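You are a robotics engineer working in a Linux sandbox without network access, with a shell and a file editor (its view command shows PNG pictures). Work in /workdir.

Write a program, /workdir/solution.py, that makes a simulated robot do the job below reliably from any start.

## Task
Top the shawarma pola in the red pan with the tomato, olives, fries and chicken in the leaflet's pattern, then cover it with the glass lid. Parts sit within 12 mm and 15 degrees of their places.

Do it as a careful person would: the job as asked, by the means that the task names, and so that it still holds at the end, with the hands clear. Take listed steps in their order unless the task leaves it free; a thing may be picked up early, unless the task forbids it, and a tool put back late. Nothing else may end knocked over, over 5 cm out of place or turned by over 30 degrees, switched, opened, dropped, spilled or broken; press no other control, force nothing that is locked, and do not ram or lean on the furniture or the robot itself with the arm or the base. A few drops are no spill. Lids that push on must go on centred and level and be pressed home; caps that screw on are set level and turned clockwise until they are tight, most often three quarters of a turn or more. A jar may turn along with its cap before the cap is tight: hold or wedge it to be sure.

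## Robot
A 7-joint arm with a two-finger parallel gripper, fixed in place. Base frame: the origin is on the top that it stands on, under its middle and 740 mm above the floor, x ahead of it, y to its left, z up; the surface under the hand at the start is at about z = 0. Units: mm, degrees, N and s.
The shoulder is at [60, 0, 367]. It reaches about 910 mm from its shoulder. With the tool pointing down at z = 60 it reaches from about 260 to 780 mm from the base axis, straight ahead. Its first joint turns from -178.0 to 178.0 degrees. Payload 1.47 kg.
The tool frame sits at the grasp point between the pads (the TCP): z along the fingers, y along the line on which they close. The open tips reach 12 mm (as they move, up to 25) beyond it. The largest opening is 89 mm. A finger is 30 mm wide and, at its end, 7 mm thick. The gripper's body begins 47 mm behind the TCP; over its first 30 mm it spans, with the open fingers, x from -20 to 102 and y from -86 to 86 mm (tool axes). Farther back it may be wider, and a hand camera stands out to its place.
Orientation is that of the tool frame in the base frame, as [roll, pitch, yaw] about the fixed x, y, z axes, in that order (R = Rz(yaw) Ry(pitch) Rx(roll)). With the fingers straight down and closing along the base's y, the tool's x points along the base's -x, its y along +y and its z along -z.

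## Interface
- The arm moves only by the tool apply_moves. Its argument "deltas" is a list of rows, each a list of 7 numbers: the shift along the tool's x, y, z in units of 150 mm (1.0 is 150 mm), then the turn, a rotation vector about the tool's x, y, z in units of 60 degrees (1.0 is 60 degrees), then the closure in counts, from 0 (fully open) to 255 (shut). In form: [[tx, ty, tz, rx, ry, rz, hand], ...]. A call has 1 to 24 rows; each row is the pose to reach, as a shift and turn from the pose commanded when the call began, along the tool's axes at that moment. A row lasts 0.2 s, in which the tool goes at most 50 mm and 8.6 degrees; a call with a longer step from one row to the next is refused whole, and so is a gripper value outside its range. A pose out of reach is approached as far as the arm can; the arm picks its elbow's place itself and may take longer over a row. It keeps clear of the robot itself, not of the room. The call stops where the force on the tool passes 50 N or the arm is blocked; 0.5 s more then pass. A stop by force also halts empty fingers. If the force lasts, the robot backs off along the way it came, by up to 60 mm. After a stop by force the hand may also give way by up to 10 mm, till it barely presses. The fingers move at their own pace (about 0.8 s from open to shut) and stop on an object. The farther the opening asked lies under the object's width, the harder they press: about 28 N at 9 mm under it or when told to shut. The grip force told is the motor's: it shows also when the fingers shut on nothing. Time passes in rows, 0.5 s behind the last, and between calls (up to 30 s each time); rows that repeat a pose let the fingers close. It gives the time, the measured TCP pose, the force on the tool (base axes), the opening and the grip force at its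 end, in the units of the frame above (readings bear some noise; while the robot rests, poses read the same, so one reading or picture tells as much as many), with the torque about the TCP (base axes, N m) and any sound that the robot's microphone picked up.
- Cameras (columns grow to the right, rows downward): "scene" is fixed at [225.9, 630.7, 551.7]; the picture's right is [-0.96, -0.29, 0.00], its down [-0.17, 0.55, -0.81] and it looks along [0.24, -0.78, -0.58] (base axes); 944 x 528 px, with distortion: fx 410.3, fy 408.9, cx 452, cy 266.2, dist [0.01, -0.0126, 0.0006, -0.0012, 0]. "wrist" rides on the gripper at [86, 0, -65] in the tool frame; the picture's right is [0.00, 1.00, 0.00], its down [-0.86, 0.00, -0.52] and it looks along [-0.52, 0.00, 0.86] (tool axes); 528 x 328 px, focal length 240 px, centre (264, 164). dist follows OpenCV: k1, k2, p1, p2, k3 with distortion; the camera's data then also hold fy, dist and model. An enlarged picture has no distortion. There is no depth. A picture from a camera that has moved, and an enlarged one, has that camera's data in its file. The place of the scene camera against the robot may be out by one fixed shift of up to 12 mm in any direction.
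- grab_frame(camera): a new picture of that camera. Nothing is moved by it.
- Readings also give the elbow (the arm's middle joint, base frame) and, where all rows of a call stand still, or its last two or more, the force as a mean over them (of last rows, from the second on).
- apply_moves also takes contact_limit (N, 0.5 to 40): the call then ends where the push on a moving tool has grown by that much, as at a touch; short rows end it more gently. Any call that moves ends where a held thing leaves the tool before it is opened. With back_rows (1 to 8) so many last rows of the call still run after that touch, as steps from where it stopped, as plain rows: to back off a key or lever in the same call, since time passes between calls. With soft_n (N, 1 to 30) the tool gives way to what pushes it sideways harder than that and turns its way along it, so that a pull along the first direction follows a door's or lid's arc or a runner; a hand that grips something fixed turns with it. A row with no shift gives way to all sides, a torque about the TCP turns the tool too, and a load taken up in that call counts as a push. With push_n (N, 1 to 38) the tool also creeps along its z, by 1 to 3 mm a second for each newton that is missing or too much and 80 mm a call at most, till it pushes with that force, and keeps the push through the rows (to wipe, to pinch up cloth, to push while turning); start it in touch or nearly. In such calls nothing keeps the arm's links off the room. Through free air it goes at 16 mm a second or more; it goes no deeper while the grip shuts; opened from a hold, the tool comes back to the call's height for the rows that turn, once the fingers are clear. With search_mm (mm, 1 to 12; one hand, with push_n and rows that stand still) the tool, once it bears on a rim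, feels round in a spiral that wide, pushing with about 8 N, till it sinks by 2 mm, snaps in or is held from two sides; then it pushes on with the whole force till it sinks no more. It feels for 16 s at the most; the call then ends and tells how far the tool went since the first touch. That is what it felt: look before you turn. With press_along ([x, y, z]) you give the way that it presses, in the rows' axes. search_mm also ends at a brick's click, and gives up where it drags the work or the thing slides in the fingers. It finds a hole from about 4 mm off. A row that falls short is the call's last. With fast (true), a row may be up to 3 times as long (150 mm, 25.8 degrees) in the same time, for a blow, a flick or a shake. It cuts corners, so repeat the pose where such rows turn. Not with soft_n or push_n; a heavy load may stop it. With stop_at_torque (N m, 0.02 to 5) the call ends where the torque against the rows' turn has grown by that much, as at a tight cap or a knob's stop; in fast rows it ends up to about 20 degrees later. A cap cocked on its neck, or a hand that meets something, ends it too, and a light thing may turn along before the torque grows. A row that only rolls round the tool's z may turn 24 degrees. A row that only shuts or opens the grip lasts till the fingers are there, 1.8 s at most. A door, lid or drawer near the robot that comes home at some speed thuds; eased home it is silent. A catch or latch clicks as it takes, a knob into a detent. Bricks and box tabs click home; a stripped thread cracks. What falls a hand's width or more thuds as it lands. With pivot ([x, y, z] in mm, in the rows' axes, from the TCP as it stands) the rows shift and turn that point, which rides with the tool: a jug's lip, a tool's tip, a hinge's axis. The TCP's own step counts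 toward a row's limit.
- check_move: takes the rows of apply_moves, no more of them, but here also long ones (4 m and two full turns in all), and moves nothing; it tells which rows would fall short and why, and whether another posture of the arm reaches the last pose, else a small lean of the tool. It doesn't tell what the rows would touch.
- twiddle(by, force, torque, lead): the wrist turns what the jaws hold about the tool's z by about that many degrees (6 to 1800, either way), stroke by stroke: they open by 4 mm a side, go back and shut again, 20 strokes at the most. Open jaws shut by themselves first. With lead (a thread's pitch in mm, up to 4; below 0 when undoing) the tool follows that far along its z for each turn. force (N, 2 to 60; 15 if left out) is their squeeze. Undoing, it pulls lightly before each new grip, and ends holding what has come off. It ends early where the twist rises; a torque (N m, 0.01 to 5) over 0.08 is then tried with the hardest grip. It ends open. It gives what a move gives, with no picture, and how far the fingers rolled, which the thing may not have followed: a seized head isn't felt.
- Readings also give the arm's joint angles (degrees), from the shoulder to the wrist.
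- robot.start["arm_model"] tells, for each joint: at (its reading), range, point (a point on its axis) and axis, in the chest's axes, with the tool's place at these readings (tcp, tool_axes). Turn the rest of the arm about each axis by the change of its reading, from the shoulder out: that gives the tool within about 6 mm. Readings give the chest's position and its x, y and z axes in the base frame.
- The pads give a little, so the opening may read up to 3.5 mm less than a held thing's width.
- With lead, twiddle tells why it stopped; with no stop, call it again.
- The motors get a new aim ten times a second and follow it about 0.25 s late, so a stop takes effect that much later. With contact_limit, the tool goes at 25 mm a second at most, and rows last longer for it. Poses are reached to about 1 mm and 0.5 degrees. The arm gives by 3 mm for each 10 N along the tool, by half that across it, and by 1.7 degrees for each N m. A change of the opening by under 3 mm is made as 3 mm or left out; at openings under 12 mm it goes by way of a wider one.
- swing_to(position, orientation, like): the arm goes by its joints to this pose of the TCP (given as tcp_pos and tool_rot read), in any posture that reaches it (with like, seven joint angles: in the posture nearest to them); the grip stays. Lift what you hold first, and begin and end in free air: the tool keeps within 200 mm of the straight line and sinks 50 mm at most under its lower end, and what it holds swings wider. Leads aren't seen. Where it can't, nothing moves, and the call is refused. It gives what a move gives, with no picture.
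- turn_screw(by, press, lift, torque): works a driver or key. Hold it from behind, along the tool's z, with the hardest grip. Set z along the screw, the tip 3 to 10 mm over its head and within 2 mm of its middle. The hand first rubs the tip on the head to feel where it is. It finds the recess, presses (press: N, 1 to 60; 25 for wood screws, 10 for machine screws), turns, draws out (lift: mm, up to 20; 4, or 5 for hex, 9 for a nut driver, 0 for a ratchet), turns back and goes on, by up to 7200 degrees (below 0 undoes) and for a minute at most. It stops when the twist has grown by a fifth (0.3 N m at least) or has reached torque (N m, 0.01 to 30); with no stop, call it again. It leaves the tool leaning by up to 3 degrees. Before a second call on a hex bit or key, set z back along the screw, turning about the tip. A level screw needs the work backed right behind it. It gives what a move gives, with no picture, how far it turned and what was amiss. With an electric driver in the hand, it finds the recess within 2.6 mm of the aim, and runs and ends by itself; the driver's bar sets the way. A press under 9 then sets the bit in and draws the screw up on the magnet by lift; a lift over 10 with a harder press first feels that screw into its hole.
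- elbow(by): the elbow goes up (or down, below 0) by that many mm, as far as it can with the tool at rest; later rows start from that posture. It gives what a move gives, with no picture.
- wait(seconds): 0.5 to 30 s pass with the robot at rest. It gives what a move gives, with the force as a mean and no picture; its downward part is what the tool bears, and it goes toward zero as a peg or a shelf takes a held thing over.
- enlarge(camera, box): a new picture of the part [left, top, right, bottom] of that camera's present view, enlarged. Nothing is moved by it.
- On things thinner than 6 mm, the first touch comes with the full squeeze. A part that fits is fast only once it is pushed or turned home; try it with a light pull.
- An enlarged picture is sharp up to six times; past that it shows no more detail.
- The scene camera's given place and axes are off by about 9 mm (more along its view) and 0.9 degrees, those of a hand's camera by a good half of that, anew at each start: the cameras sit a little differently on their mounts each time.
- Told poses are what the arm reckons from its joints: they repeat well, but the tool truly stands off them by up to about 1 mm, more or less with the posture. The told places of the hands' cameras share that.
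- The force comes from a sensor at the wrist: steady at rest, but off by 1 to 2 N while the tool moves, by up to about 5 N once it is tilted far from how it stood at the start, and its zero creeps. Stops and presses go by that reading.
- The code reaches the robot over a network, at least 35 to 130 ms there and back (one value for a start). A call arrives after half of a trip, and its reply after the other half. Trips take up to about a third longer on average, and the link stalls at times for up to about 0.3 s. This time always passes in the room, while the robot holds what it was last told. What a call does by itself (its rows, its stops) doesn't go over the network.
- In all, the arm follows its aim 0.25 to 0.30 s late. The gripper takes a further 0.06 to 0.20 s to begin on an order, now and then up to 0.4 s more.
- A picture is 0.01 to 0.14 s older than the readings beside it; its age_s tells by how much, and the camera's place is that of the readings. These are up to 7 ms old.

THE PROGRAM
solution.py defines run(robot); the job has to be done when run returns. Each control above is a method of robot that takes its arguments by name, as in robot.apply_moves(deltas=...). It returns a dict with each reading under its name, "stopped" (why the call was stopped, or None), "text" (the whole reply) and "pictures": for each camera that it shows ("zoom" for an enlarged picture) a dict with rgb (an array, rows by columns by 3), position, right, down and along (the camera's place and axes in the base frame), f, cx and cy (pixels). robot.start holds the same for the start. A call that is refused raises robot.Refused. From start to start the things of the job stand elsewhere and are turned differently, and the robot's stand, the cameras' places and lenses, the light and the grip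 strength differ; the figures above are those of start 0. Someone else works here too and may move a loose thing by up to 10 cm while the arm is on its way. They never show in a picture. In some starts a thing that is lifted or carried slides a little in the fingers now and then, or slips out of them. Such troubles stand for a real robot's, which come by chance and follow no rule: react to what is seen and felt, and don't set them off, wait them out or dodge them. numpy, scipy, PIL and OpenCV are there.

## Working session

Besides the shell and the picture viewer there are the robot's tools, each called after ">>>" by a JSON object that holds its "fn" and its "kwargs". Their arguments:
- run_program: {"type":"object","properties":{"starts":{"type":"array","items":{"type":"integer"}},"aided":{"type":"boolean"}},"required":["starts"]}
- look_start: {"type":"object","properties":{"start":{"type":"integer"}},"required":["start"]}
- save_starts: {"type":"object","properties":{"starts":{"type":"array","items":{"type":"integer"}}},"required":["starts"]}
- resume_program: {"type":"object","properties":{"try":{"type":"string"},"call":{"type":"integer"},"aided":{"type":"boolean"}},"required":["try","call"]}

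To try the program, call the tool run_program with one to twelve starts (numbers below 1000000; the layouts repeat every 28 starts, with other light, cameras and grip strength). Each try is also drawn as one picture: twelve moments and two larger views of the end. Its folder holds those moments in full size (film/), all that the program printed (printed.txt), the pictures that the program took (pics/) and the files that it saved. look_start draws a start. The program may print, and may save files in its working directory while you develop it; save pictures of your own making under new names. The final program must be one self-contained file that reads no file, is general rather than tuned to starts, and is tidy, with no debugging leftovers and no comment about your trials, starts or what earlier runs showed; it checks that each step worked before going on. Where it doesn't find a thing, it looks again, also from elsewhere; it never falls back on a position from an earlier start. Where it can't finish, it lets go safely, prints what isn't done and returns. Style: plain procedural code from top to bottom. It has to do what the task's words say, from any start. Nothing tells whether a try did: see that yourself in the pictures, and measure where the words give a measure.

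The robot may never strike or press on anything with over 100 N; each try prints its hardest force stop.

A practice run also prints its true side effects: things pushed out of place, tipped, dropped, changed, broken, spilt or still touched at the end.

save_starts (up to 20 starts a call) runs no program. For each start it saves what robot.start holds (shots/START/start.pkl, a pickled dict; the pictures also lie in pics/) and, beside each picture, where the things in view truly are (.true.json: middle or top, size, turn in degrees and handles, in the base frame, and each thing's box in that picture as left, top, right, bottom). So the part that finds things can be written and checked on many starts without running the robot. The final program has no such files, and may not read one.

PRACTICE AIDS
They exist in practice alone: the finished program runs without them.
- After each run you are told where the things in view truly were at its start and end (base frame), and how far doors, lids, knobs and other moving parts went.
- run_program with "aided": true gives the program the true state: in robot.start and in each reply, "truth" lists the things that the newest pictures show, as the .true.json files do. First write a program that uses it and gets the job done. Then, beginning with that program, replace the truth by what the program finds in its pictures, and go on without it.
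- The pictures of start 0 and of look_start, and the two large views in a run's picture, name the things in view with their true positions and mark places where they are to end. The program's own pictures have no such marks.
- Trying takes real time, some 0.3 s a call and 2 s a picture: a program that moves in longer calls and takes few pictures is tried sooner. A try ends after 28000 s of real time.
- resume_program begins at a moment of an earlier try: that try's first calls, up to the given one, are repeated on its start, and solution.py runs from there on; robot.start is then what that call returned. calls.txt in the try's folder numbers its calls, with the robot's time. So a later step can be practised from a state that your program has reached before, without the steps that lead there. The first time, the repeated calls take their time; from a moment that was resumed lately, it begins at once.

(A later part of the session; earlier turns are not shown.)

```bash
cd /workdir && sed -n 1,420p solution.py
```

```text
"""Top the pola with tomato, olives, fries and chicken as the leaflet shows, then put the lid on.

Units are mm and degrees in the base frame. A pose is [x, y, z, yaw, lean_x, lean_y]: at yaw 0 the
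hand camera is on the side away from the robot, and the lean tips the fingers that way from plumb.
"""
import cv2
import numpy as np
from scipy import ndimage
from scipy.optimize import least_squares
from scipy.spatial.transform import Rotation

# Heights above the table, and sizes of the kitchenware.
MAT_Z, POLA_Z, RIM_Z = 10, 30, 65
POLA_RADIUS, PAN_RADIUS = 120, 124.5
HANDLE_REACH, HANDLE_WIDTH, HANDLE_Z = 158, 72, 53
LID_HEIGHT, KNOB_WIDTH, KNOB_HEIGHT = 60, 38, 13
SEAT_Z = 59  # the lid's foot when it sits in the pan's rim
LEAFLET_WIDTH, LEAFLET_HEIGHT, LEAFLET_DEPTH = 428, 265, 160
TABLE_BORDER = 40  # bare table between the mat and the front edge
STAND_FRONT, STAND_SIDE, STAND_Z = 135, 140, 105

# Length, width and height of each topping, in the leaflet's order.
SIZES = {'tomato': (34, 34, 10), 'olive': (19, 19, 10), 'fry': (64, 12, 12), 'chicken': (34, 23, 16)}
CHICKEN_OUTLINE = [(16.7, 2.9), (14.4, 8.3), (12.1, 10.1), (9.2, 10.9), (-4.3, 11.7), (-9.2, 11), (-14.9, 8.6),
                   (-16.5, 6), (-15.7, -2.8), (-14.3, -5.2), (-10.2, -8.5), (-6.2, -10.8), (-2, -11.6), (8.3, -9.8),
                   (12.2, -7), (16, 0)]
# The leaflet's pattern: count, radius, first bearing from the handles' axis, turn from the radius.
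PATTERN = {'tomato': (1, 0, 0, 0), 'olive': (6, 50, 30, 0), 'fry': (6, 68, 0, 0), 'chicken': (6, 88, 30, 90)}

SHIFT_ALLOWED, TURN_ALLOWED = 12, 15

# The opening that holds each topping. The tomato is soft and bears only a light grip.
GRIPS = {'tomato': 30.5, 'olive': 11, 'fry': 4, 'chicken': 9}

# The hand above its fingers, as x, y and z ranges in the tool frame: body, plug, camera and wrist.
HAND_BOXES = [((-38, 38), (-55, 55), (-170, -47)), ((-58, -38), (-25, 25), (-125, -77)),
              ((62, 108), (-25, 25), (-95, -46)), ((-55, 55), (-55, 55), (-340, -170))]
CAMERA = np.array([86, 0, -65])
SHOULDER = np.array([60, 0])
WIDE_OPEN = 89
HOME, HOME_JOINTS = (450, -45, 260), [0, 0, 0, 140, 0, 40, 0]

PLAN_Z = 20       # the level onto which pictures are flattened
CARRY_Z = 108     # at this height the fingers pass over the pan
HOPELESS = 150    # a pose that costs this much is not tried

arm = {}
world = {}


class Unfinished(Exception):
    """A step that the rest depends on could not be done."""


# ---------------------------------------------------------------- geometry

def unit(angle):
    return np.stack([np.cos(np.radians(angle)), np.sin(np.radians(angle))], -1)


def bearing(vector):
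    return np.degrees(np.arctan2(vector[..., 1], vector[..., 0]))


def wrap(angle, span=360):
    return (angle + span / 2) % span - span / 2


def length(vector):
    return np.linalg.norm(vector, axis=-1)


def rotation(order, *angles):
    """Rotation matrices for every combination of these angles about the named fixed axes."""
    combinations = np.stack(np.meshgrid(*angles, indexing='ij'), -1).reshape(-1, len(order))
    return Rotation.from_euler(order, combinations, degrees=True).as_matrix()


def pose(position, yaw=0.0, lean=(0.0, 0.0)):
    return np.array([*position, yaw, *lean], float)


def tool_axes(poses):
    none = np.zeros_like(poses[..., 0])
    lean = Rotation.from_rotvec(np.stack([poses[..., 5], -poses[..., 4], none], -1), degrees=True)
    yaw = Rotation.from_rotvec(np.stack([none, none, poses[..., 3]], -1), degrees=True)
    return (lean * yaw).as_matrix() * [1, -1, -1]


def circle(radius, z, centre=(0, 0)):
    return np.column_stack([centre + radius * unit(np.arange(0, 360, 10)), np.full(36, z)])


def lattice(*ranges, spacing):
    """Points that fill a box."""
    ticks = [np.linspace(low, high, int(np.ceil(abs(high - low) / spacing)) + 1) for low, high in ranges]
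    return np.stack(np.meshgrid(*ticks), -1).reshape(-1, len(ranges))


def shape(kind):
    """Points on the outside of a topping, about its middle."""
    half = np.array(SIZES[kind]) / 2
    if kind == 'fry':
        return lattice((-8, 8), (-0.5, 0.5), (-0.5, 0.5), spacing=1) * half / [8, 0.5, 0.5]
    if kind == 'chicken':
        return np.array([(*np.multiply(corner, np.sqrt(1 - z * z)), z * half[2])
                         for corner in CHICKEN_OUTLINE for z in (-0.97, -0.75, -0.4, 0, 0.4, 0.75, 0.97)])
    waist = 0.87 if kind == 'olive' else 0.97
    return np.vstack([circle(waist, -1), circle(1, -0.3), circle(1, 0.3), circle(waist, 1)]) * half


def is_round(kind):
    return SIZES[kind][0] == SIZES[kind][1]


def period(kind):
    """The least turn after which a long topping looks the same."""
    return 360 if kind == 'chicken' else 180


def tip_length(opening):
    """How far the fingertips reach beyond the TCP."""
    return np.sqrt(55 ** 2 - (opening / 2 - 9) ** 2) - 30


def finger_boxes(opening):
    """One finger with its linkage, as x, y and z ranges in the tool frame."""
    tip, inner = tip_length(opening), opening / 2
    return [((-15.5, 15.5), (inner, inner + 7), (tip - 14, tip)),
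            ((-16, 16), (inner, inner + 14), (tip - 50, tip - 14)),
            ((-20, 20), (inner, inner + 30), (tip - 62, tip - 50)),
            ((-20, 20), (0, min(inner + 52, 88)), (tip - 85, tip - 62))]


def block(middle, yaw, half, top, rounding=0):
    """An upright box with rounded corners that stands on the table."""
    return {'middle': np.array(middle[:2], float), 'yaw': yaw, 'half': np.array(half), 'top': top,
            'rounding': rounding}


def outside(box, points):
    """The level distance of points from a block, negative within it."""
    local = (points[..., :2] - box['middle']) @ unit(box['yaw'] + np.array([0, 90])).T
    beyond = np.abs(local) - box['half'] + box['rounding']
    return length(np.maximum(beyond, 0)) + np.minimum(beyond.max(-1), 0) - box['rounding']


def in_pan(points):
    return length(points[..., :2] - world['pan']) < PAN_RADIUS


def ground(points, margin=0):
    """The height of what lies under these points: pola, mat or table."""
    return np.where(in_pan(points), POLA_Z, np.where(outside(world['mat'], points) < margin, MAT_Z, 0))


# ---------------------------------------------------------------- moving

def take_reading(reply, yaw):
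    """Note the hand's pose, with its yaw counted on from about this one, and the state of arm and fingers."""
    axes = Rotation.from_euler('xyz', reply['tool_rot'], degrees=True).as_matrix()
    lean = unit(bearing(axes[:, 2])) * np.degrees(np.arccos(np.clip(-axes[2, 2], -1, 1)))
    turned = -bearing(axes[:, 0] @ tool_axes(pose((0, 0, 0), 0, lean)))
    arm.update(pose=pose(reply['tcp_pos'], yaw + wrap(turned - yaw), lean), joints=reply['joint angles'],
               width=reply['grip_width'], holding=reply['finger_force'] > 0.8 and reply['grip_width'] > 6)


def path(ways, step=45, turn=8.3):
    """Poses in even steps along straight lines from the present pose through these."""
    poses, start = [], arm['pose']
    for end in ways:
        change = end - start
        count = int(np.ceil(max(length(change[:3]) / step, (abs(change[3]) + length(change[4:])) / turn)))
        poses += [start + change * number / count for number in range(1, count + 1)]
        start = end
    return np.array(poses or [start])


def rows(start, poses):
    axes = tool_axes(start)
    shifts = (poses[:, :3] - start[:3]) @ axes / 150
    turns = Rotation.from_matrix(axes.T @ tool_axes(poses)).as_rotvec(degrees=True) / 60
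    return [row + [arm['closure']] for row in np.hstack([shifts, turns]).tolist()]


def reachable(ways):
    try:
        return 'would fall short' not in arm['robot'].check_move(deltas=rows(arm['pose'], path(ways, 1000, 90)[:24]))
    except arm['robot'].Refused:
        return False


def follow(poses, **options):
    """Go through these poses, one to a row; false if the arm is stopped or falls short."""
    for first in range(0, len(poses), 24):
        part = poses[first:first + 24]
        reply = arm['robot'].apply_moves(deltas=rows(poses[first - 1] if first else arm['pose'], part), **options)
        take_reading(reply, part[-1, 3])
        if reply['stopped'] or np.abs(arm['pose'] - part[-1]).max() > 5:
            return False
    return True


def set_opening(opening):
    """Ask for an opening; the fingers take it up during the next move."""
    arm['closure'] = round(255 * (1 - min(opening, WIDE_OPEN) / WIDE_OPEN))


def grip(opening):
    set_opening(opening)
    follow(path([]))


def raised(where, z):
    return pose((*where[:2], max(where[2], z)), where[3], where[4:])


def backed(where, distance):
    """The pose drawn back along the fingers."""
    return pose(where[:3] - distance * tool_axes(where)[:, 2], where[3], where[4:])


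def passing_height():
    """The height at which the hand passes over the pan, even if what it holds should swing down."""
    return max(CARRY_Z, RIM_Z + 22 + arm['overhang']) if arm['holding'] else CARRY_Z


def hover(where):
    """The pose above a grasp from which the hand can leave; close to its base the arm must stay low."""
    return raised(backed(where, 20), np.interp(length(where[:2] - SHOULDER), (160, 240), (75, passing_height())))


def free_air(where):
    """The nearest pose in which the hand can turn, clear of the pan, the lid, the leaflet and the robot."""
    where = raised(where, passing_height() + (0 if world['lid'] is None else world['lid'][2] - MAT_Z))
    if world['leaflet'] is not None:
        middle, _, back = leaflet_frame()
        ahead = -back / LEAFLET_DEPTH
        where[:2] += ahead * max(0, 100 - (where[:2] - middle) @ ahead)
    where[0] = max(where[0], 300 + 3 * max(0, where[4]) + 0.35 * (where[2] - CARRY_Z))
    return where


def route(start, end):
    return [free_air(start), free_air(end), end]


def travel(end):
    return follow(path(route(arm['pose'], end)))


def lower(end, push=4):
    """Ease the hand down to a pose; returns how far above it a touch ended the move."""
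    near, last = backed(end, 20), backed(end, 6)
    creep = [last + (end - last) * share for share in (1 / 3, 2 / 3, 1)]
    follow(np.vstack([path([near, last], 20), creep]), contact_limit=push)
    return arm['pose'][2] - end[2]


def lift():
    return follow(path([backed(arm['pose'], 20), hover(arm['pose'])], 20))


def go_home():
    """Bring the open hand before the robot and the arm into its plainest posture."""
    set_opening(WIDE_OPEN)
    if not travel(pose(HOME)):
        travel(pose(HOME, arm['pose'][3]))
    try:
        reply = arm['robot'].swing_to(position=list(HOME), orientation=[180, 0, 0], like=HOME_JOINTS)
        take_reading(reply, 0)
    except arm['robot'].Refused:
        take_reading(arm['robot'].elbow(by=300), arm['pose'][3])


def contorted():
    """Whether the elbow has swung far to one side or the wrist has rolled over."""
    return np.any(np.abs(arm['joints'][0:5:2]) > (75, 50, 75))


# ---------------------------------------------------------------- pictures

def mounted(picture, error):
    """The picture's camera, corrected by a shift and a turn of its mount."""
    axes = np.column_stack([picture['right'], picture['down'], picture['along']])
    return {'origin': picture['position'] + axes @ error[:3],
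            'axes': axes @ Rotation.from_rotvec(error[3:], degrees=True).as_matrix(),
            'f': picture['f'], 'centre': np.array([picture['cx'], picture['cy']])}


def project(view, points):
    seen = (points - view['origin']) @ view['axes']
    return seen[..., :2] / np.maximum(seen[..., 2:], 1) * view['f'] + view['centre']


def at_height(view, points, z):
    """Where the lines of sight through these points meet the level z."""
    rays = points - view['origin']
    return view['origin'] + rays * (z - view['origin'][2]) / rays[..., 2:]


def sight(view, pixels, z):
    """Where the lines of sight through these pixels meet the level z."""
    rays = np.column_stack([(pixels - view['centre']) / view['f'], np.ones(len(pixels))])
    return at_height(view, view['origin'] + rays @ view['axes'].T, z)


def fill(size, corners):
    """A mask of the convex hull of these pixels."""
    hull = cv2.convexHull(np.round(np.clip(corners, -3e4, 3e4) * 16).astype(np.int32))
    return cv2.fillConvexPoly(np.zeros(size, np.uint8), hull, 1, shift=4) > 0


def covered(view, points):
    return fill(view['rgb'].shape[:2], project(view, points))


def sample(view, image, points):
    """The values of an image of this view at points in space, zero beyond its edge."""
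    pixels = project(view, points).astype(np.float32)
    return cv2.remap(image.astype(np.float32), pixels, None, cv2.INTER_LINEAR)


def as_view(picture, hand):
    """A picture with its corrected camera and a mask of what the fingers and their load leave open."""
    view = mounted(picture, world['camera error'])
    view.update(picture=picture, hand=hand, rgb=cv2.GaussianBlur(picture['rgb'].astype(np.float32), (0, 0), 0.7))
    view['open'] = np.ones(view['rgb'].shape[:2], bool)
    where, opening, loaded = hand
    load = [((-55, 55), (0, opening / 2), (5, 30))] if loaded else []
    for ranges in finger_boxes(opening) + load:
        corners = lattice(*(np.array(ranges) + [-4, 4]), spacing=200)
        for side in (1, -1):
            view['open'] &= ~covered(view, where[:3] + corners * [1, side, 1] @ tool_axes(where).T)
    return view


def colours(view, points, mask=True):
    """The colour, hue and saturation at a grid of points, and whether each is in sight."""
    rgb = sample(view, view['rgb'], points)
    logs = np.log(rgb + 4) - world['white']
    red, yellow = logs[..., 0] - logs[..., 1], logs[..., 1] - logs[..., 2]
    return {'view': view, 'points': points, 'rgb': rgb, 'seen': sample(view, view['open'] & mask, points) > 0.99,
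            'framed': sample(view, np.ones(view['open'].shape), points) > 0.99,
            'hue': np.degrees(np.arctan2(yellow, red)), 'saturation': np.hypot(red, yellow)}


def flatten(view, middle, reach, step, mask=True, z=PLAN_Z):
    """The view as a plan of the square about a place."""
    ticks = np.arange(-reach, reach + step / 2, step)
    x, y = np.meshgrid(middle[0] + ticks, middle[1] + ticks)
    return {**colours(view, np.stack([x, y, np.full_like(x, z)], -1), mask), 'step': step}


def balance_white(picture):
    """Take the camera's colour cast from the green of the mat."""
    rgb = picture['rgb'].astype(np.float32)
    green = (rgb[..., 1] > 1.12 * rgb[..., 0]) & (rgb[..., 1] > 1.12 * rgb[..., 2])
    if green.mean() > 0.02:
        world['white'] = (np.median(np.log(rgb[green] + 4), 0) - [-0.38, 0, -0.32]).astype(np.float32)


def disc(diameter, step):
    cells = int(diameter / step / 2) * 2 + 1
    return cv2.getStructuringElement(cv2.MORPH_ELLIPSE, (cells, cells))


def strokes(span, step):
    half = int(span / step / 2)
    return [fill((2 * half + 1,) * 2, half + half * unit(np.array([angle, angle + 180]))).astype(np.uint8)
            for angle in range(0, 180, 15)]


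def backdrop(plan, values, stencils):
    """The values with every peak levelled into which none of the stencils fits."""
    values = np.where(plan['framed'], values, 1e3).astype(np.float32)
    return np.max([cv2.morphologyEx(values, cv2.MORPH_OPEN, stencil) for stencil in stencils], 0).clip(-1e3, 1e3)


def patch_areas(mask, step):
    """For each cell, the area of the patch that it belongs to."""
    labels = ndimage.label(mask)[0]
    return np.bincount(labels.ravel())[labels] * step ** 2 * mask


def on_pola(plan):
    return in_pan(at_height(plan['view'], plan['points'], POLA_Z))


def typical(values):
    return np.median(values) if values.size else 0


def coloured(plan, kind):
    """The cells of a plan that have the colour of this kind of thing."""
    hue, saturation, rgb, step = plan['hue'], plan['saturation'], plan['rgb'], plan['step']
    light = rgb.max(-1)
    grey = (saturation < 0.22) | ((hue < 15) & (hue > -120) & (saturation < 0.45))
    if kind == 'mat':
        mask = (hue > 108) & (saturation > 0.25)
    elif kind == 'pola':
        mask = (hue > 40) & (hue < 108) & (saturation > 0.1) & (rgb[..., 1] > 0.7 * rgb[..., 0])
        mask &= light > 0.6 * typical(light[mask & plan['seen']])
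    elif kind == 'paper':
        mask = grey & (light > 80)
    elif kind == 'knob':
        mask = (grey | ((hue < 55) & (saturation < 0.35))) & (light < 215)
        darker = cv2.morphologyEx(np.log(light + 4), cv2.MORPH_BLACKHAT, disc(60, step)) > 0.3
        mask &= darker | ~on_pola(plan)
    elif kind == 'tomato':
        glare = (hue > -50) & (hue < 22) & (saturation > 0.12) & (light > 190)
        mask = glare | ((hue > -15) & (hue < 33) & (saturation > np.where(hue < 22, 0.4, 0.6)))
        mask |= patch_areas(~mask, step) < 700
    elif kind == 'olive':
        dark = np.where(plan['seen'], 6 - np.log(light + 4), 0)
        dull = -np.log(np.where(grey & plan['seen'], np.maximum(saturation * (hue > 15), 0.04), saturation + 0.04))
        stencils = strokes(50, step)
        darker, duller = (values - backdrop(plan, values, stencils) for values in (dark, dull))
        mask = grey & (darker + 0.3 * duller > 0.4) & (darker > -0.1)
        mask |= (darker > 0.55) & (cv2.dilate(mask.astype(np.uint8), disc(4, step)) > 0)
```

```bash
cd /workdir && sed -n 420,900p solution.py
```

```text
        mask |= (darker > 0.55) & (cv2.dilate(mask.astype(np.uint8), disc(4, step)) > 0)
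        mask &= ~coloured(plan, 'tomato')
    elif kind == 'fry':
        yellow = np.where((hue > 58) & (hue < 108), saturation, 0)
        plain = np.where(on_pola(plan) & (yellow == 0), typical(yellow[on_pola(plan) & (yellow > 0)]), yellow)
        mask = (yellow > 0.45) & (yellow > backdrop(plan, plain, [disc(30, step)]) + 0.12)
    else:
        brown = (hue > 28) & (hue < np.where(light > 245, 90, 61)) & (saturation > 0.22)
        red, pola = saturation * np.cos(np.radians(hue)), on_pola(plan) & plan['seen']
        brown &= ~pola | (red > typical(red[pola]) + 0.07) | (hue < typical(hue[pola]) - 14)
        glow, golden = brown * (rgb[..., 0] + rgb[..., 1]), brown * saturation * np.sin(np.radians(hue))
        stencils = strokes(55, step)
        mask = (glow > 1.15 * backdrop(plan, glow, stencils) + 5) | (golden > backdrop(plan, golden, stencils) + 0.12)
    return (mask | (patch_areas(~mask, step) < 100)) & plan['seen']


def votes(plan, mask):
    """1 where a plan shows the thing, -1 where it shows something else, 0 where it shows nothing."""
    cells = np.where(plan['seen'], 2.0 * mask - 1, 0).astype(np.float32)
    return cv2.GaussianBlur(cells, (0, 0), 1)


def match(plan, evidence, body, near):
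    """Slide the outline that a body would show near a place over the evidence.

    Returns the votes that it gathers (mm2), their share of its area, and its best place in the plan.
    """
    view, step, z = plan['view'], plan['step'], plan['points'][0, 0, 2]
    outline = (at_height(view, near + body, z) - at_height(view, near, z))[:, :2] / step
    half = int(np.abs(outline).max() + 3 / step) + 1
    inside = fill((2 * half + 1,) * 2, outline + half).astype(np.float32)
    fringe = cv2.dilate(inside, disc(5, step)) - inside
    scores = cv2.filter2D(evidence, -1, inside - 0.3 * fringe, borderType=cv2.BORDER_CONSTANT)
    best = np.unravel_index(scores.argmax(), scores.shape)
    return scores[best] * step ** 2, scores[best] / (inside.sum() + 0.3 * fringe.sum()), plan['points'][best]


# ---------------------------------------------------------------- finding the kitchenware

def table_plan(views, kind, z):
    """The cells of the table at a level, and which of them have this colour in any of the views."""
    plans = [flatten(view, (560, -100), 560, 2.5, z=z) for view in views]
    return plans[0]['points'][..., :2], np.any([coloured(plan, kind) for plan in plans], 0)


def find_mat(views):
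    cells, green = table_plan(views, 'mat', MAT_Z)
    cells = cells[patch_areas(ndimage.binary_opening(green, disc(8, 2.5)), 2.5) > 8000]
    if not len(cells):
        return None
    middle, size, yaw = cv2.minAreaRect(cells.astype(np.float32))
    return block(middle, yaw, np.array(size) / 2 + 1, MAT_Z)


def find_leaflet(views):
    """The two ends of the leaflet's lower edge; it stands behind the mat and faces it."""
    cells, paper = table_plan(views, 'paper', 0)
    from_mat = cells - world['mat']['middle']
    paper &= (outside(world['mat'], cells) > 5) & (from_mat[..., 1] < 0) & (np.abs(from_mat[..., 0]) < 430)
    cells = cells[patch_areas(ndimage.binary_opening(ndimage.binary_fill_holes(paper), np.ones((9, 9))), 2.5) > 6000]
    if not len(cells):
        return None
    normals = unit(np.arange(50, 130, 0.5))
    depths = (cells @ normals.T).max(0) - cells @ normals.T
    best = np.maximum(25 - depths, 0).sum(0).argmax()
    normal, along = normals[best], normals[best][::-1] * [1, -1]
    ends = cells[depths[:, best] < 18] @ along
    if abs(np.ptp(ends) - LEAFLET_WIDTH) > 30:
        return None
    return np.outer([ends.min(), ends.max()], along) + normal * ((cells @ normal).max() + 2)


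def spot_pan(view, near, reach):
    """The rough middle of the pola and how much of it shows."""
    plan = flatten(view, near, reach + POLA_RADIUS, 3, z=POLA_Z)
    mask = coloured(plan, 'pola') & (outside(world['mat'], plan['points']) < 40)
    _, share, middle = match(plan, votes(plan, mask), circle(POLA_RADIUS, 0), np.append(near, POLA_Z))
    return share, middle[:2]


def pola_edge(view, middle):
    """The pixels at which the pale pola meets the pan's dark wall."""
    rays, radii = unit(np.arange(0, 360, 3)), np.arange(106, 135, 0.5)
    points = np.dstack([middle + rays[:, None] * radii[:, None], np.full((len(rays), len(radii)), POLA_Z)])
    drop = -ndimage.gaussian_filter1d(sample(view, view['rgb'][..., 0], points), 2, axis=1, order=1)
    steepest = drop.max(1, keepdims=True)
    weights = np.maximum(drop - steepest / 2, 0) * (np.abs(radii - radii[drop.argmax(1), None]) < 4) + 1e-9
    edge = np.column_stack([middle + rays * np.average(0 * drop + radii, 1, weights)[:, None], points[:, 0, 2]])
    in_sight = (sample(view, view['open'], points).min(1) > 0.99) & (rays @ (view['origin'][:2] - middle) < 105)
    return project(view, edge[in_sight])


def off_circle(view, pixels, middle):
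    return length(sight(view, pixels, POLA_Z)[:, :2] - middle) - POLA_RADIUS


def fit_pan(views, near, slack):
    """The error of the camera's mount and the pan's middle that make the pola the same circle in all views.

    The slack is how far the mount may be from what is known of it, in mm and in tenths of a degree.
    """
    def misfit(guess):
        rings = [off_circle(mounted(view['picture'], guess[:6]), pixels, guess[6:])
                 for view, pixels in zip(views, rims)]
        return np.concatenate(rings + [(guess[:6] - world['camera error']) * [1, 1, 1, 10, 10, 10] / slack])

    spots = [(view, *spot_pan(view, near, 120)) for view in views]
    views = [view for view, share, _ in spots if share > 0.3]
    rims = [pola_edge(view, middle) for view, share, middle in spots if share > 0.3]
    found = np.r_[world['camera error'], near]
    for _ in range(3):
        if sum(map(len, rims)) < 24 * slack + 20:
            return None
        fit = least_squares(misfit, found, loss='soft_l1', f_scale=0.3)
        found = fit.x
        rims = [pola_edge({**view, **mounted(view['picture'], found[:6])}, found[6:]) for view in views]
    return found if np.percentile(np.abs(fit.fun), 80) < 1.5 else None


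def find_handles(views):
    """The bearing of the axis through the pan's handles."""
    angles = np.arange(0, 180, 0.5)
    bar = lattice((HANDLE_REACH - 7, HANDLE_REACH - 3), (-20, 20), spacing=4)
    legs = lattice((133, 146), (27, 31), spacing=2)
    loop = np.vstack([bar, legs, legs * [1, -1]])
    loops = np.column_stack([np.vstack([loop, -loop]), np.full(2 * len(loop), HANDLE_Z)])
    points = np.append(world['pan'], 0) + loops @ rotation('z', angles).transpose(0, 2, 1)
    darkness = 0
    for view in views:
        shade = np.log(view['rgb'].max(-1) + 10)
        dark = np.minimum(cv2.morphologyEx(shade, cv2.MORPH_BLACKHAT, disc(25, 1)), 0.6) * view['open']
        darkness = darkness + sample(view, dark, points).mean(1)
    darkness = ndimage.gaussian_filter1d(darkness, 2, mode='wrap')
    return angles[darkness.argmax()] if darkness.max() > 1.5 * np.median(darkness) + 0.1 else None


def knob_shape():
    """Points on the lid's knob, about the middle of its top."""
    return np.vstack([circle(KNOB_WIDTH / 2 - 2, 0), circle(KNOB_WIDTH / 2, -2), circle(KNOB_WIDTH / 2, -KNOB_HEIGHT)])


def spot_knob(view, near, reach):
    """How well the knob shows within reach of where its top should be, and its place."""
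    plan = flatten(view, near, reach + KNOB_WIDTH / 2, 0.5, z=near[2])
    return match(plan, votes(plan, coloured(plan, 'knob')), knob_shape(), near)[1:]


def find_lid(view, near, reach, step):
    """The middle of the lid's foot, near a place on its level: a knob amid glass within a metal rim."""
    plan = flatten(view, near, reach + KNOB_WIDTH, step, z=near[2] + LID_HEIGHT)
    dark = coloured(plan, 'knob')
    wide = ndimage.binary_opening(dark | ~plan['seen'], disc(24, step), border_value=1)
    labels, count = ndimage.label(dark & wide & (patch_areas(wide, step) < 3000))
    best, found = 0.25, None
    for label in range(1, count + 1):
        patch = labels == label
        _, share, top = match(plan, votes(plan, patch), knob_shape(), plan['points'][patch].mean(0))
        glass = colours(view, circle(85, near[2] + 8, top[:2])[None])
        rim = colours(view, np.array([circle(radius, near[2] + 8, top[:2]) for radius in range(113, 126, 3)]))
        in_sight = rim['seen'].all(0)
        if min(in_sight.sum(), glass['seen'].sum()) > 8 and outside(world['mat'], top) < 20:
            share *= np.mean(rim['saturation'].min(0)[in_sight] < 0.3) ** 2
            if share > best and np.mean(glass['hue'][glass['seen']] > 55) > 0.45:
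                best, found = share, top - [0, 0, LID_HEIGHT]
    return found


def handle_blocks():
    return [block(world['pan'] + unit(angle) * (HANDLE_REACH - 18), angle, (18, HANDLE_WIDTH / 2), RIM_Z, 10)
            for angle in (world['handles'], world['handles'] + 180)]


def leaflet_frame():
    """The middle of the leaflet's lower edge, half that edge, and the way to the top of its back."""
    first, last = world['leaflet']
    half = (last - first) / 2
    return first + half, half, unit(bearing(half) - 90) * LEAFLET_DEPTH


def bare(view):
    """The pixels that show pola, mat or table, and not the pan's wall, the lid or the leaflet."""
    pan = world['pan']
    solids = [np.vstack([circle(PAN_RADIUS + 2, z, pan) for z in (MAT_Z + 6, RIM_Z + 2)])]
    for angle in (world['handles'], world['handles'] + 180):
        corners = lattice((120, HANDLE_REACH + 2), (-41, 41), (HANDLE_Z - 8, HANDLE_Z + 8), spacing=100)
        solids.append(np.append(pan, 0) + corners @ rotation('z', angle)[0].T)
    solids.append(lattice((0, STAND_FRONT), (-STAND_SIDE, STAND_SIDE), (0, STAND_Z), spacing=400))
    if world['lid'] is not None:
        lid = world['lid']
        solids.append(np.vstack([circle(PAN_RADIUS + 4, lid[2] + z, lid[:2]) for z in (0, 14)]))
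    if world['leaflet'] is not None:
        middle, half, back = leaflet_frame()
        rise = min(1, (view['origin'][2] - 40) / LEAFLET_HEIGHT)
        solids.append(np.array([[*(middle + side * half + up * back), up * LEAFLET_HEIGHT]
                                for side in (-1, 1) for up in (0, rise)]))
    hidden = np.any([covered(view, points) for points in solids], 0)
    pola = covered(view, circle(POLA_RADIUS - 2, POLA_Z, pan)) & covered(view, circle(POLA_RADIUS - 1, RIM_Z, pan))
    return pola | ~hidden


# ---------------------------------------------------------------- finding the toppings

def body(piece):
    return piece['middle'] + shape(piece['kind']) @ piece['axes'].T


def on_table(point):
    """Whether a place is on the part of the table that lies before the robot."""
    mat = world['mat']
    return point[0] > 110 and (point[1] < mat['middle'][1] or outside(mat, point) < TABLE_BORDER)


def resting(view, point, rise):
    """The place on a line of sight that is this high above the pola, the mat or the table."""
    for level in (POLA_Z, MAT_Z, 0):
        place = at_height(view, point, level + rise)
        if ground(place) >= level:
            break
    return place


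def best_posture(kind, postures, sightings, near):
    """The piece whose outline best explains the evidence in one or two plans, resting or held up by an edge."""
    views, options = [plan['view'] for plan, _ in sightings], []
    for axes in postures:
        points = shape(kind) @ axes.T
        rise = points[:, 2].max()
        gathered, shares, spots = zip(*(match(plan, evidence, points, resting(plan['view'], near, rise))
                                        for plan, evidence in sightings))
        middle, gap = resting(views[0], spots[0], rise), 0
        if len(views) > 1:
            on_mat = outside(world['mat'], middle + points) < np.arange(-2, 3)[:, None]
            levels = (np.where(in_pan(middle), POLA_Z, MAT_Z * on_mat) - points[:, 2]).max(1, keepdims=True)
            first, second = (at_height(view, spot, levels) for view, spot in zip(views, spots))
            gaps = length(first - second)
            middle, gap = ((2 * first + second) / 3)[gaps.argmin()], gaps.min()
        piece = {'kind': kind, 'middle': middle, 'axes': axes, 'share': min(shares)}
        likelihood = 0.87 if tilt(kind, axes) > 80 else 1
        options.append((likelihood * sum(gathered) - 2 * gap ** 2, piece))
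    return max(options, key=lambda option: option[0])[1]


def at_rest(kind, step):
    """The ways in which a topping rests on level ground, this many degrees apart; olives also stand on edge."""
    yaws = np.arange(0, period(kind), step)
    if kind == 'olive':
        return np.vstack([rotation('z', [0]), rotation('xz', [90], yaws[::2])])
    return rotation('z', [0] if is_round(kind) else yaws)


def over_edge(piece):
    """Whether a piece may be resting on the mat's edge."""
    return outside(world['mat'], body(piece)).min() < 3 and outside(world['mat'], piece['middle']) > -5


def leaning(piece):
    """The ways in which a topping with about this outline may lean: off the mat's edge, or else to any side."""
    kind, ways, slopes = piece['kind'], np.arange(0, 360, 45), range(15, 50, 15)
    if over_edge(piece):
        ways = np.arange(0, 360, 2)
        ways, slopes = [ways[outside(world['mat'], piece['middle'][:2] + 20 * unit(ways)).argmax()]], range(5, 51, 5)
    tips = Rotation.from_rotvec([(*unit(way + 90) * slope, 0) for way in ways for slope in slopes], degrees=True)
    flat = rotation('z', [0] if is_round(kind) else bearing(piece['axes'][:, 0]) + np.arange(-12, 13, 4))
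    return np.vstack([at_rest(kind, 3), (tips.as_matrix()[:, None] @ flat).reshape(-1, 3, 3)])


def shows_underside(view, piece):
    """Whether a piece of chicken shows the dark spot that marks its underside."""
    spots = lattice((-7.5, -5.5), (-6.5, -5), (5.5, 5.5), spacing=0.5)[:, None]
    red = cv2.GaussianBlur(view['rgb'][..., 0], (0, 0), 2)
    middle, around = (np.log(sample(view, red, piece['middle'] + points @ piece['axes'].T) + 4)
                      for points in (spots, spots + circle(3.5, 0)))
    return ((around + np.roll(around, 18, 1)) / 2 - middle).min(1).max() > 0.15


def pieces_in(plan, kind):
    """The toppings of a kind that a plan shows."""
    step, found = plan['step'], []
    postures = at_rest(kind, period(kind) / (30 if kind == 'fry' else 12))
    mask = ndimage.binary_opening(coloured(plan, kind), disc(5, step))
    labels, usual = ndimage.label(mask)[0], SIZES[kind][0] * SIZES[kind][1]
    for label, box in enumerate(ndimage.find_objects(labels), 1):
        patch = labels == label
        count = patch.sum() * step ** 2 / usual
        around = (cv2.dilate(patch.astype(np.uint8), disc(20, step)) > 0) & ~patch & plan['seen']
        if not 0.25 < count < 5 or np.mean(plan['saturation'][around] > 0.18) < 0.33:
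            continue
        window = tuple(slice(max(span.start - int(25 / step), 0), span.stop + int(25 / step)) for span in box)
        part = {**plan, 'points': plan['points'][window]}
        evidence = votes(plan, patch)[window]
        for _ in range(int(count / 1.3) + 1):
            piece = best_posture(kind, postures, [(part, evidence)], plan['points'][patch].mean(0))
            if piece['share'] < 0.25:
                break
            found += [piece] if on_table(piece['middle']) else []
            outline = (at_height(plan['view'], body(piece), PLAN_Z) - part['points'][0, 0])[:, :2] / step
            evidence[cv2.dilate(fill(evidence.shape, outline).astype(np.uint8), disc(6, step)) > 0] = -0.5
    return found


# ---------------------------------------------------------------- choosing poses

def edges(ranges, spacing):
    """Points along the edges of a box."""
    points = lattice(*ranges, spacing=spacing)
    return points[np.isclose(points[..., None], np.array(ranges, float)).any(-1).sum(1) >= 2]


def hand_points(opening):
    finger = np.vstack([edges(ranges, spacing) for ranges, spacing in zip(finger_boxes(opening), (5, 6, 9, 12))])
    return np.vstack([finger, finger * [1, -1, 1]] + [edges(ranges, 20) for ranges in HAND_BOXES])


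def tip_corners(opening):
    return lattice((-15.5, 15.5), (-opening / 2 - 7, opening / 2 + 7), (tip_length(opening),) * 2, spacing=8)


def placed(poses, points):
    """Points of the tool frame as they stand in the base frame at each of these poses."""
    return poses[:, None, :3] + points @ tool_axes(poses).transpose(0, 2, 1)


def footprint(piece):
    points, yaw = body(piece), bearing(piece['axes'][:, 0])
    half = np.abs((points[:, :2] - piece['middle'][:2]) @ unit(yaw + np.array([0, 90])).T).max(0)
    return block(piece['middle'], yaw, half, points[:, 2].max(), 0 if piece['kind'] == 'fry' else 0.9 * half.min())


def obstacles(place, apart_from=None):
    """All that stands near a place, except the pan's wall, as blocks."""
    blocks = handle_blocks() + [block((0, 0), 0, (STAND_FRONT + 3, STAND_SIDE + 3), STAND_Z)]
    if world['lid'] is not None:
        lid = world['lid']
        blocks += [block(lid, 0, (radius, radius), lid[2] + top, radius)
                   for radius, top in ((PAN_RADIUS + 1, 16), (100, 34), (KNOB_WIDTH / 2, LID_HEIGHT))]
    if world['leaflet'] is not None:
        middle, half, back = leaflet_frame()
        blocks += [block(middle + back * (1 + up) / 2, bearing(half), (length(half), LEAFLET_DEPTH * (1 - up) / 2 + 4),
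                         LEAFLET_HEIGHT * (up + 0.125)) for up in np.arange(0, 1, 0.125)]
    blocks += [footprint(piece) for piece in world['pieces'] if piece is not apart_from]
    return [box for box in blocks if outside(box, place) < 110 + box['top']]


def clearance(points, blocks):
    """For each set of points, its least distance from the blocks, the pan's wall and the ground."""
    height = points[..., 2]
    gaps = np.maximum(np.abs(length(points[..., :2] - world['pan']) - PAN_RADIUS + 1.5) - 2, height - RIM_Z)
    for box in blocks:
        low = height < box['top'] + 10
        gaps[low] = np.minimum(gaps[low], np.maximum(outside(box, points[low]), height[low] - box['top']))
    return np.minimum(gaps, height - ground(points) + 6).min(-1)


def stances(yaws, leans, sides, place=HOME):
    """Poses at the origin for every yaw, lean towards the camera's side and lean along the line of closing.

    The yaws are counted within half a turn of the way that the arm points when it reaches for the place.
    """
    facing = bearing(place[:2] - SHOULDER)
    yaw, lean, side = (values.ravel() for values in np.meshgrid(yaws, leans, sides))
    tipped = unit(yaw) * lean[:, None] + unit(yaw + 90) * side[:, None]
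    return np.column_stack([np.zeros((len(yaw), 3)), facing + wrap(yaw - facing), tipped])


def strain(poses, yaw):
    """The cost of poses to the arm, coming from this yaw.

    It counts turning, leaning, nearing the limits of reach, and pushing the elbow back towards the wall.
    """
    offsets = poses[:, :2] - SHOULDER
    radius, twist = length(offsets), np.abs(poses[:, 3] - bearing(offsets))
    outward = (poses[:, 4:] * offsets).sum(1) / radius
    cramped = 150 + 0.75 * (np.clip(poses[:, 2], 50, 120) - 37) + 3.2 * outward - radius
    stretched = radius - 710 - 135 * np.sin(np.radians(1.7 * outward))
    backward = 215 + 0.6 * (poses[:, 2] - 120) + 3.2 * outward - radius
    folded = 200 + 0.32 * np.clip(poses[:, 2], 60, 130) + 4.3 * outward - radius
    return (0.04 * np.abs(poses[:, 3] - yaw) + 0.02 * twist + 0.5 * np.maximum(twist - 140, 0)
            + 0.3 * length(poses[:, 4:]) + 0.6 * np.maximum(np.maximum(cramped, stretched), 0)
            + 1.5 * np.maximum(backward, 0) * (poses[:, 2] > 120) + 0.2 * np.maximum(folded, 0))


def ranked(poses, costs, points, blocks):
    """The best few poses with their costs, counting how closely these points of the hand pass things."""
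    totals = np.full(len(costs), np.inf)
    for batch in np.array_split(np.argsort(costs), len(costs) // 60 + 1):
        if costs[batch[0]] > min(totals.min() + 10, HOPELESS):
            break
        totals[batch] = costs[batch] + 1.5 * np.maximum(6 - clearance(placed(poses[batch], points), blocks), 0) ** 2
    return [(totals[index], poses[index]) for index in np.argsort(totals)[:30] if totals[index] < HOPELESS]


def viewpoint(place, distance, unlike=None):
    """A pose from which the hand camera looks steeply down on a place, or from another angle than a view."""
    poses = stances(np.arange(-150, 151, 30), (-20, -10, 0, 15, 30, 45), (-15, 0, 15), place)
    axes = tool_axes(poses)
    rays = axes @ [-0.22, 0, 0.975]
    poses[:, :3] = place - axes @ CAMERA
    poses[:, :3] -= rays * np.maximum(distance, (poses[:, 2] - CARRY_Z) / rays[:, 2])[:, None]
    costs = strain(poses, arm['pose'][3]) + 0.02 * np.degrees(np.arccos(-rays[:, 2])) ** 2
    if unlike is not None:
        earlier = (place - unlike['origin']) / length(place - unlike['origin'])
        costs += 3 * np.maximum(32 - np.degrees(np.arccos(np.clip(rays @ earlier, -1, 1))), 0)
    lines = place - rays[:, None] * np.arange(25, 80, 5)[:, None]
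    costs += 2 * np.maximum(12 - clearance(lines + [0, 0, 5], handle_blocks()), 0)
    options = ranked(poses, costs, 1.1 * hand_points(WIDE_OPEN), obstacles(place))
    return next((where for _, where in options if reachable(route(arm['pose'], where))), None)


def tilt(kind, axes):
    """By how much a topping with these axes is off lying flat."""
    if kind == 'fry':
        return np.degrees(np.arcsin(np.clip(np.abs(axes[..., 2, 0]), 0, 1)))
    return np.degrees(np.arccos(np.clip(np.abs(axes[..., 2, 2]), 0, 1)))


def toppling(kind, axes):
    """The cost of letting go of a topping that is not level: it has to fall flat by itself."""
    return np.interp(tilt(kind, axes), (0, 5, 10, 20, 42, 60), (0, 0.7, 3, 12, 30, HOPELESS))


def held_width(piece, grasp):
    """How wide a piece is between the fingers: its length if they close on its ends."""
    return SIZES[piece['kind']][0 if abs(tool_axes(grasp)[:, 1] @ piece['axes'][:, 0]) > 0.7 else 1]


def grasps(piece, width, opening):
    """The best poses in which to take a piece where it is this wide, so that it can be laid flat."""
    kind, axes = piece['kind'], piece['axes']
    along = bearing(axes[:, 0]) + (90 if width > SIZES[kind][1] else 0)
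    yaws = bearing(axes[:, 2]) + np.arange(0, 360, 15) if is_round(kind) else along + np.array([0, 180])
    turned = stances(yaws, (-20, -10, 0, 10, 20, 30, 40, 50), (-14, -7, 0, 7, 14), piece['middle'])
    tools = tool_axes(turned)
    held = tools.transpose(0, 2, 1) @ axes
    askew = np.degrees(np.arcsin(np.clip(np.abs(held[:, 1, 0 if kind == 'fry' else 2]), 0, 1)))
    levelled = np.min([toppling(kind, tool @ held) for tool in tool_axes(stances(0, (-20, -10, 0, 15, 30, 45), 0))], 0)
    basis = 0.04 * askew ** 2 + 0.6 * levelled
    tip, reach = tip_length(opening), opening / 2 + 7
    flanks = [(x, y, tip - up) for x in (-15.5, 15.5) for y in (-reach, reach) for up in (2, 4, 7, 10, 14)]
    points, poses, costs = np.vstack([tip_corners(opening), flanks]), [], []
    for offset in np.arange(-24, 25, 4) if kind == 'fry' else np.arange(-12, 13, 3):
        trial, aside = turned.copy(), axes[:, 0] if kind == 'fry' else tools[:, :, 0]
        trial[:, :3] = piece['middle'] + offset * aside - tools[:, :, 2] * (tip_length(width) - 8)
        corners = placed(trial, points)
        sunk = (ground(corners, 1.5) + 1.5 - corners[..., 2]) / -tools[:, 2, 2:]
        rise = np.where(sunk > 0, sunk + tip - points[:, 2], 0).max(1)
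        trial[:, :3] -= tools[:, :, 2] * rise[:, None]
        poses.append(trial)
        costs.append(basis + 2 * np.maximum(rise - 4.5, 0) ** 2 + 0.05 * offset ** 2
                     + 2 * max(abs(offset) - (20 if kind == 'fry' else 9), 0) ** 2)
    poses, costs = np.vstack(poses), np.concatenate(costs)
    for missed in world['missed']:
        costs += 30 * np.exp(-length((poses - missed) / [15, 15, 15, 30, 10, 10]) ** 2)
    return ranked(poses, costs + strain(poses, arm['pose'][3]), hand_points(opening), obstacles(piece['middle'], piece))


def drops(piece, grasp, slot):
    """The best poses in which to let go of a piece, taken in this grasp, so that it lies in a slot."""
    kind, tool = piece['kind'], tool_axes(grasp)
    held, offset = tool.T @ piece['axes'], (piece['middle'] - grasp[:3]) @ tool
    opening, poses = held_width(piece, grasp) + 7, []
    for stance in stances(0, (-20, -15, -10, 0, 10, 20, 30, 40, 50), (-7, 0, 7)):
        heading = bearing((tool_axes(stance) @ held)[:, 0])
        yaws = slot[2] - heading + np.arange(0, 360, slot[3])
        poses.append(stances(yaws, stance[4], stance[5], slot))
    poses = np.vstack(poses)
    tools, load = tool_axes(poses), offset + shape(kind) @ held.T
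    poses[:, :3] = [*slot[:2], ground(slot)] - tools @ offset
    under_load, under_tips = (placed(poses, points)[..., 2].min(1) for points in (load, tip_corners(opening)))
    poses[:, 2] += ground(slot) + np.maximum(0.7 - under_load, 1.2 - under_tips)
    fall = np.maximum(under_load - under_tips, 0)
    costs = strain(poses, grasp[3]) + toppling(kind, tools @ held) + 0.5 * fall ** 2
    return ranked(poses, costs, np.vstack([hand_points(opening), load]), obstacles(slot, piece))


def plan_pick(piece, slot):
    """The grasp, opening and drop that serve best for bringing a piece to a slot, or None."""
    (ends, sides, _), options = SIZES[piece['kind']], []
    holds = [(sides, 11, 0), (sides, 6, 10)] + ([(ends, 11, 45)] if piece['kind'] == 'chicken' else [])
    takes = [(cost + extra, grasp, width + play) for width, play, extra in holds
             for cost, grasp in grasps(piece, width, width + play)]
    for cost, grasp, opening in sorted(takes, key=lambda take: take[0]):
```

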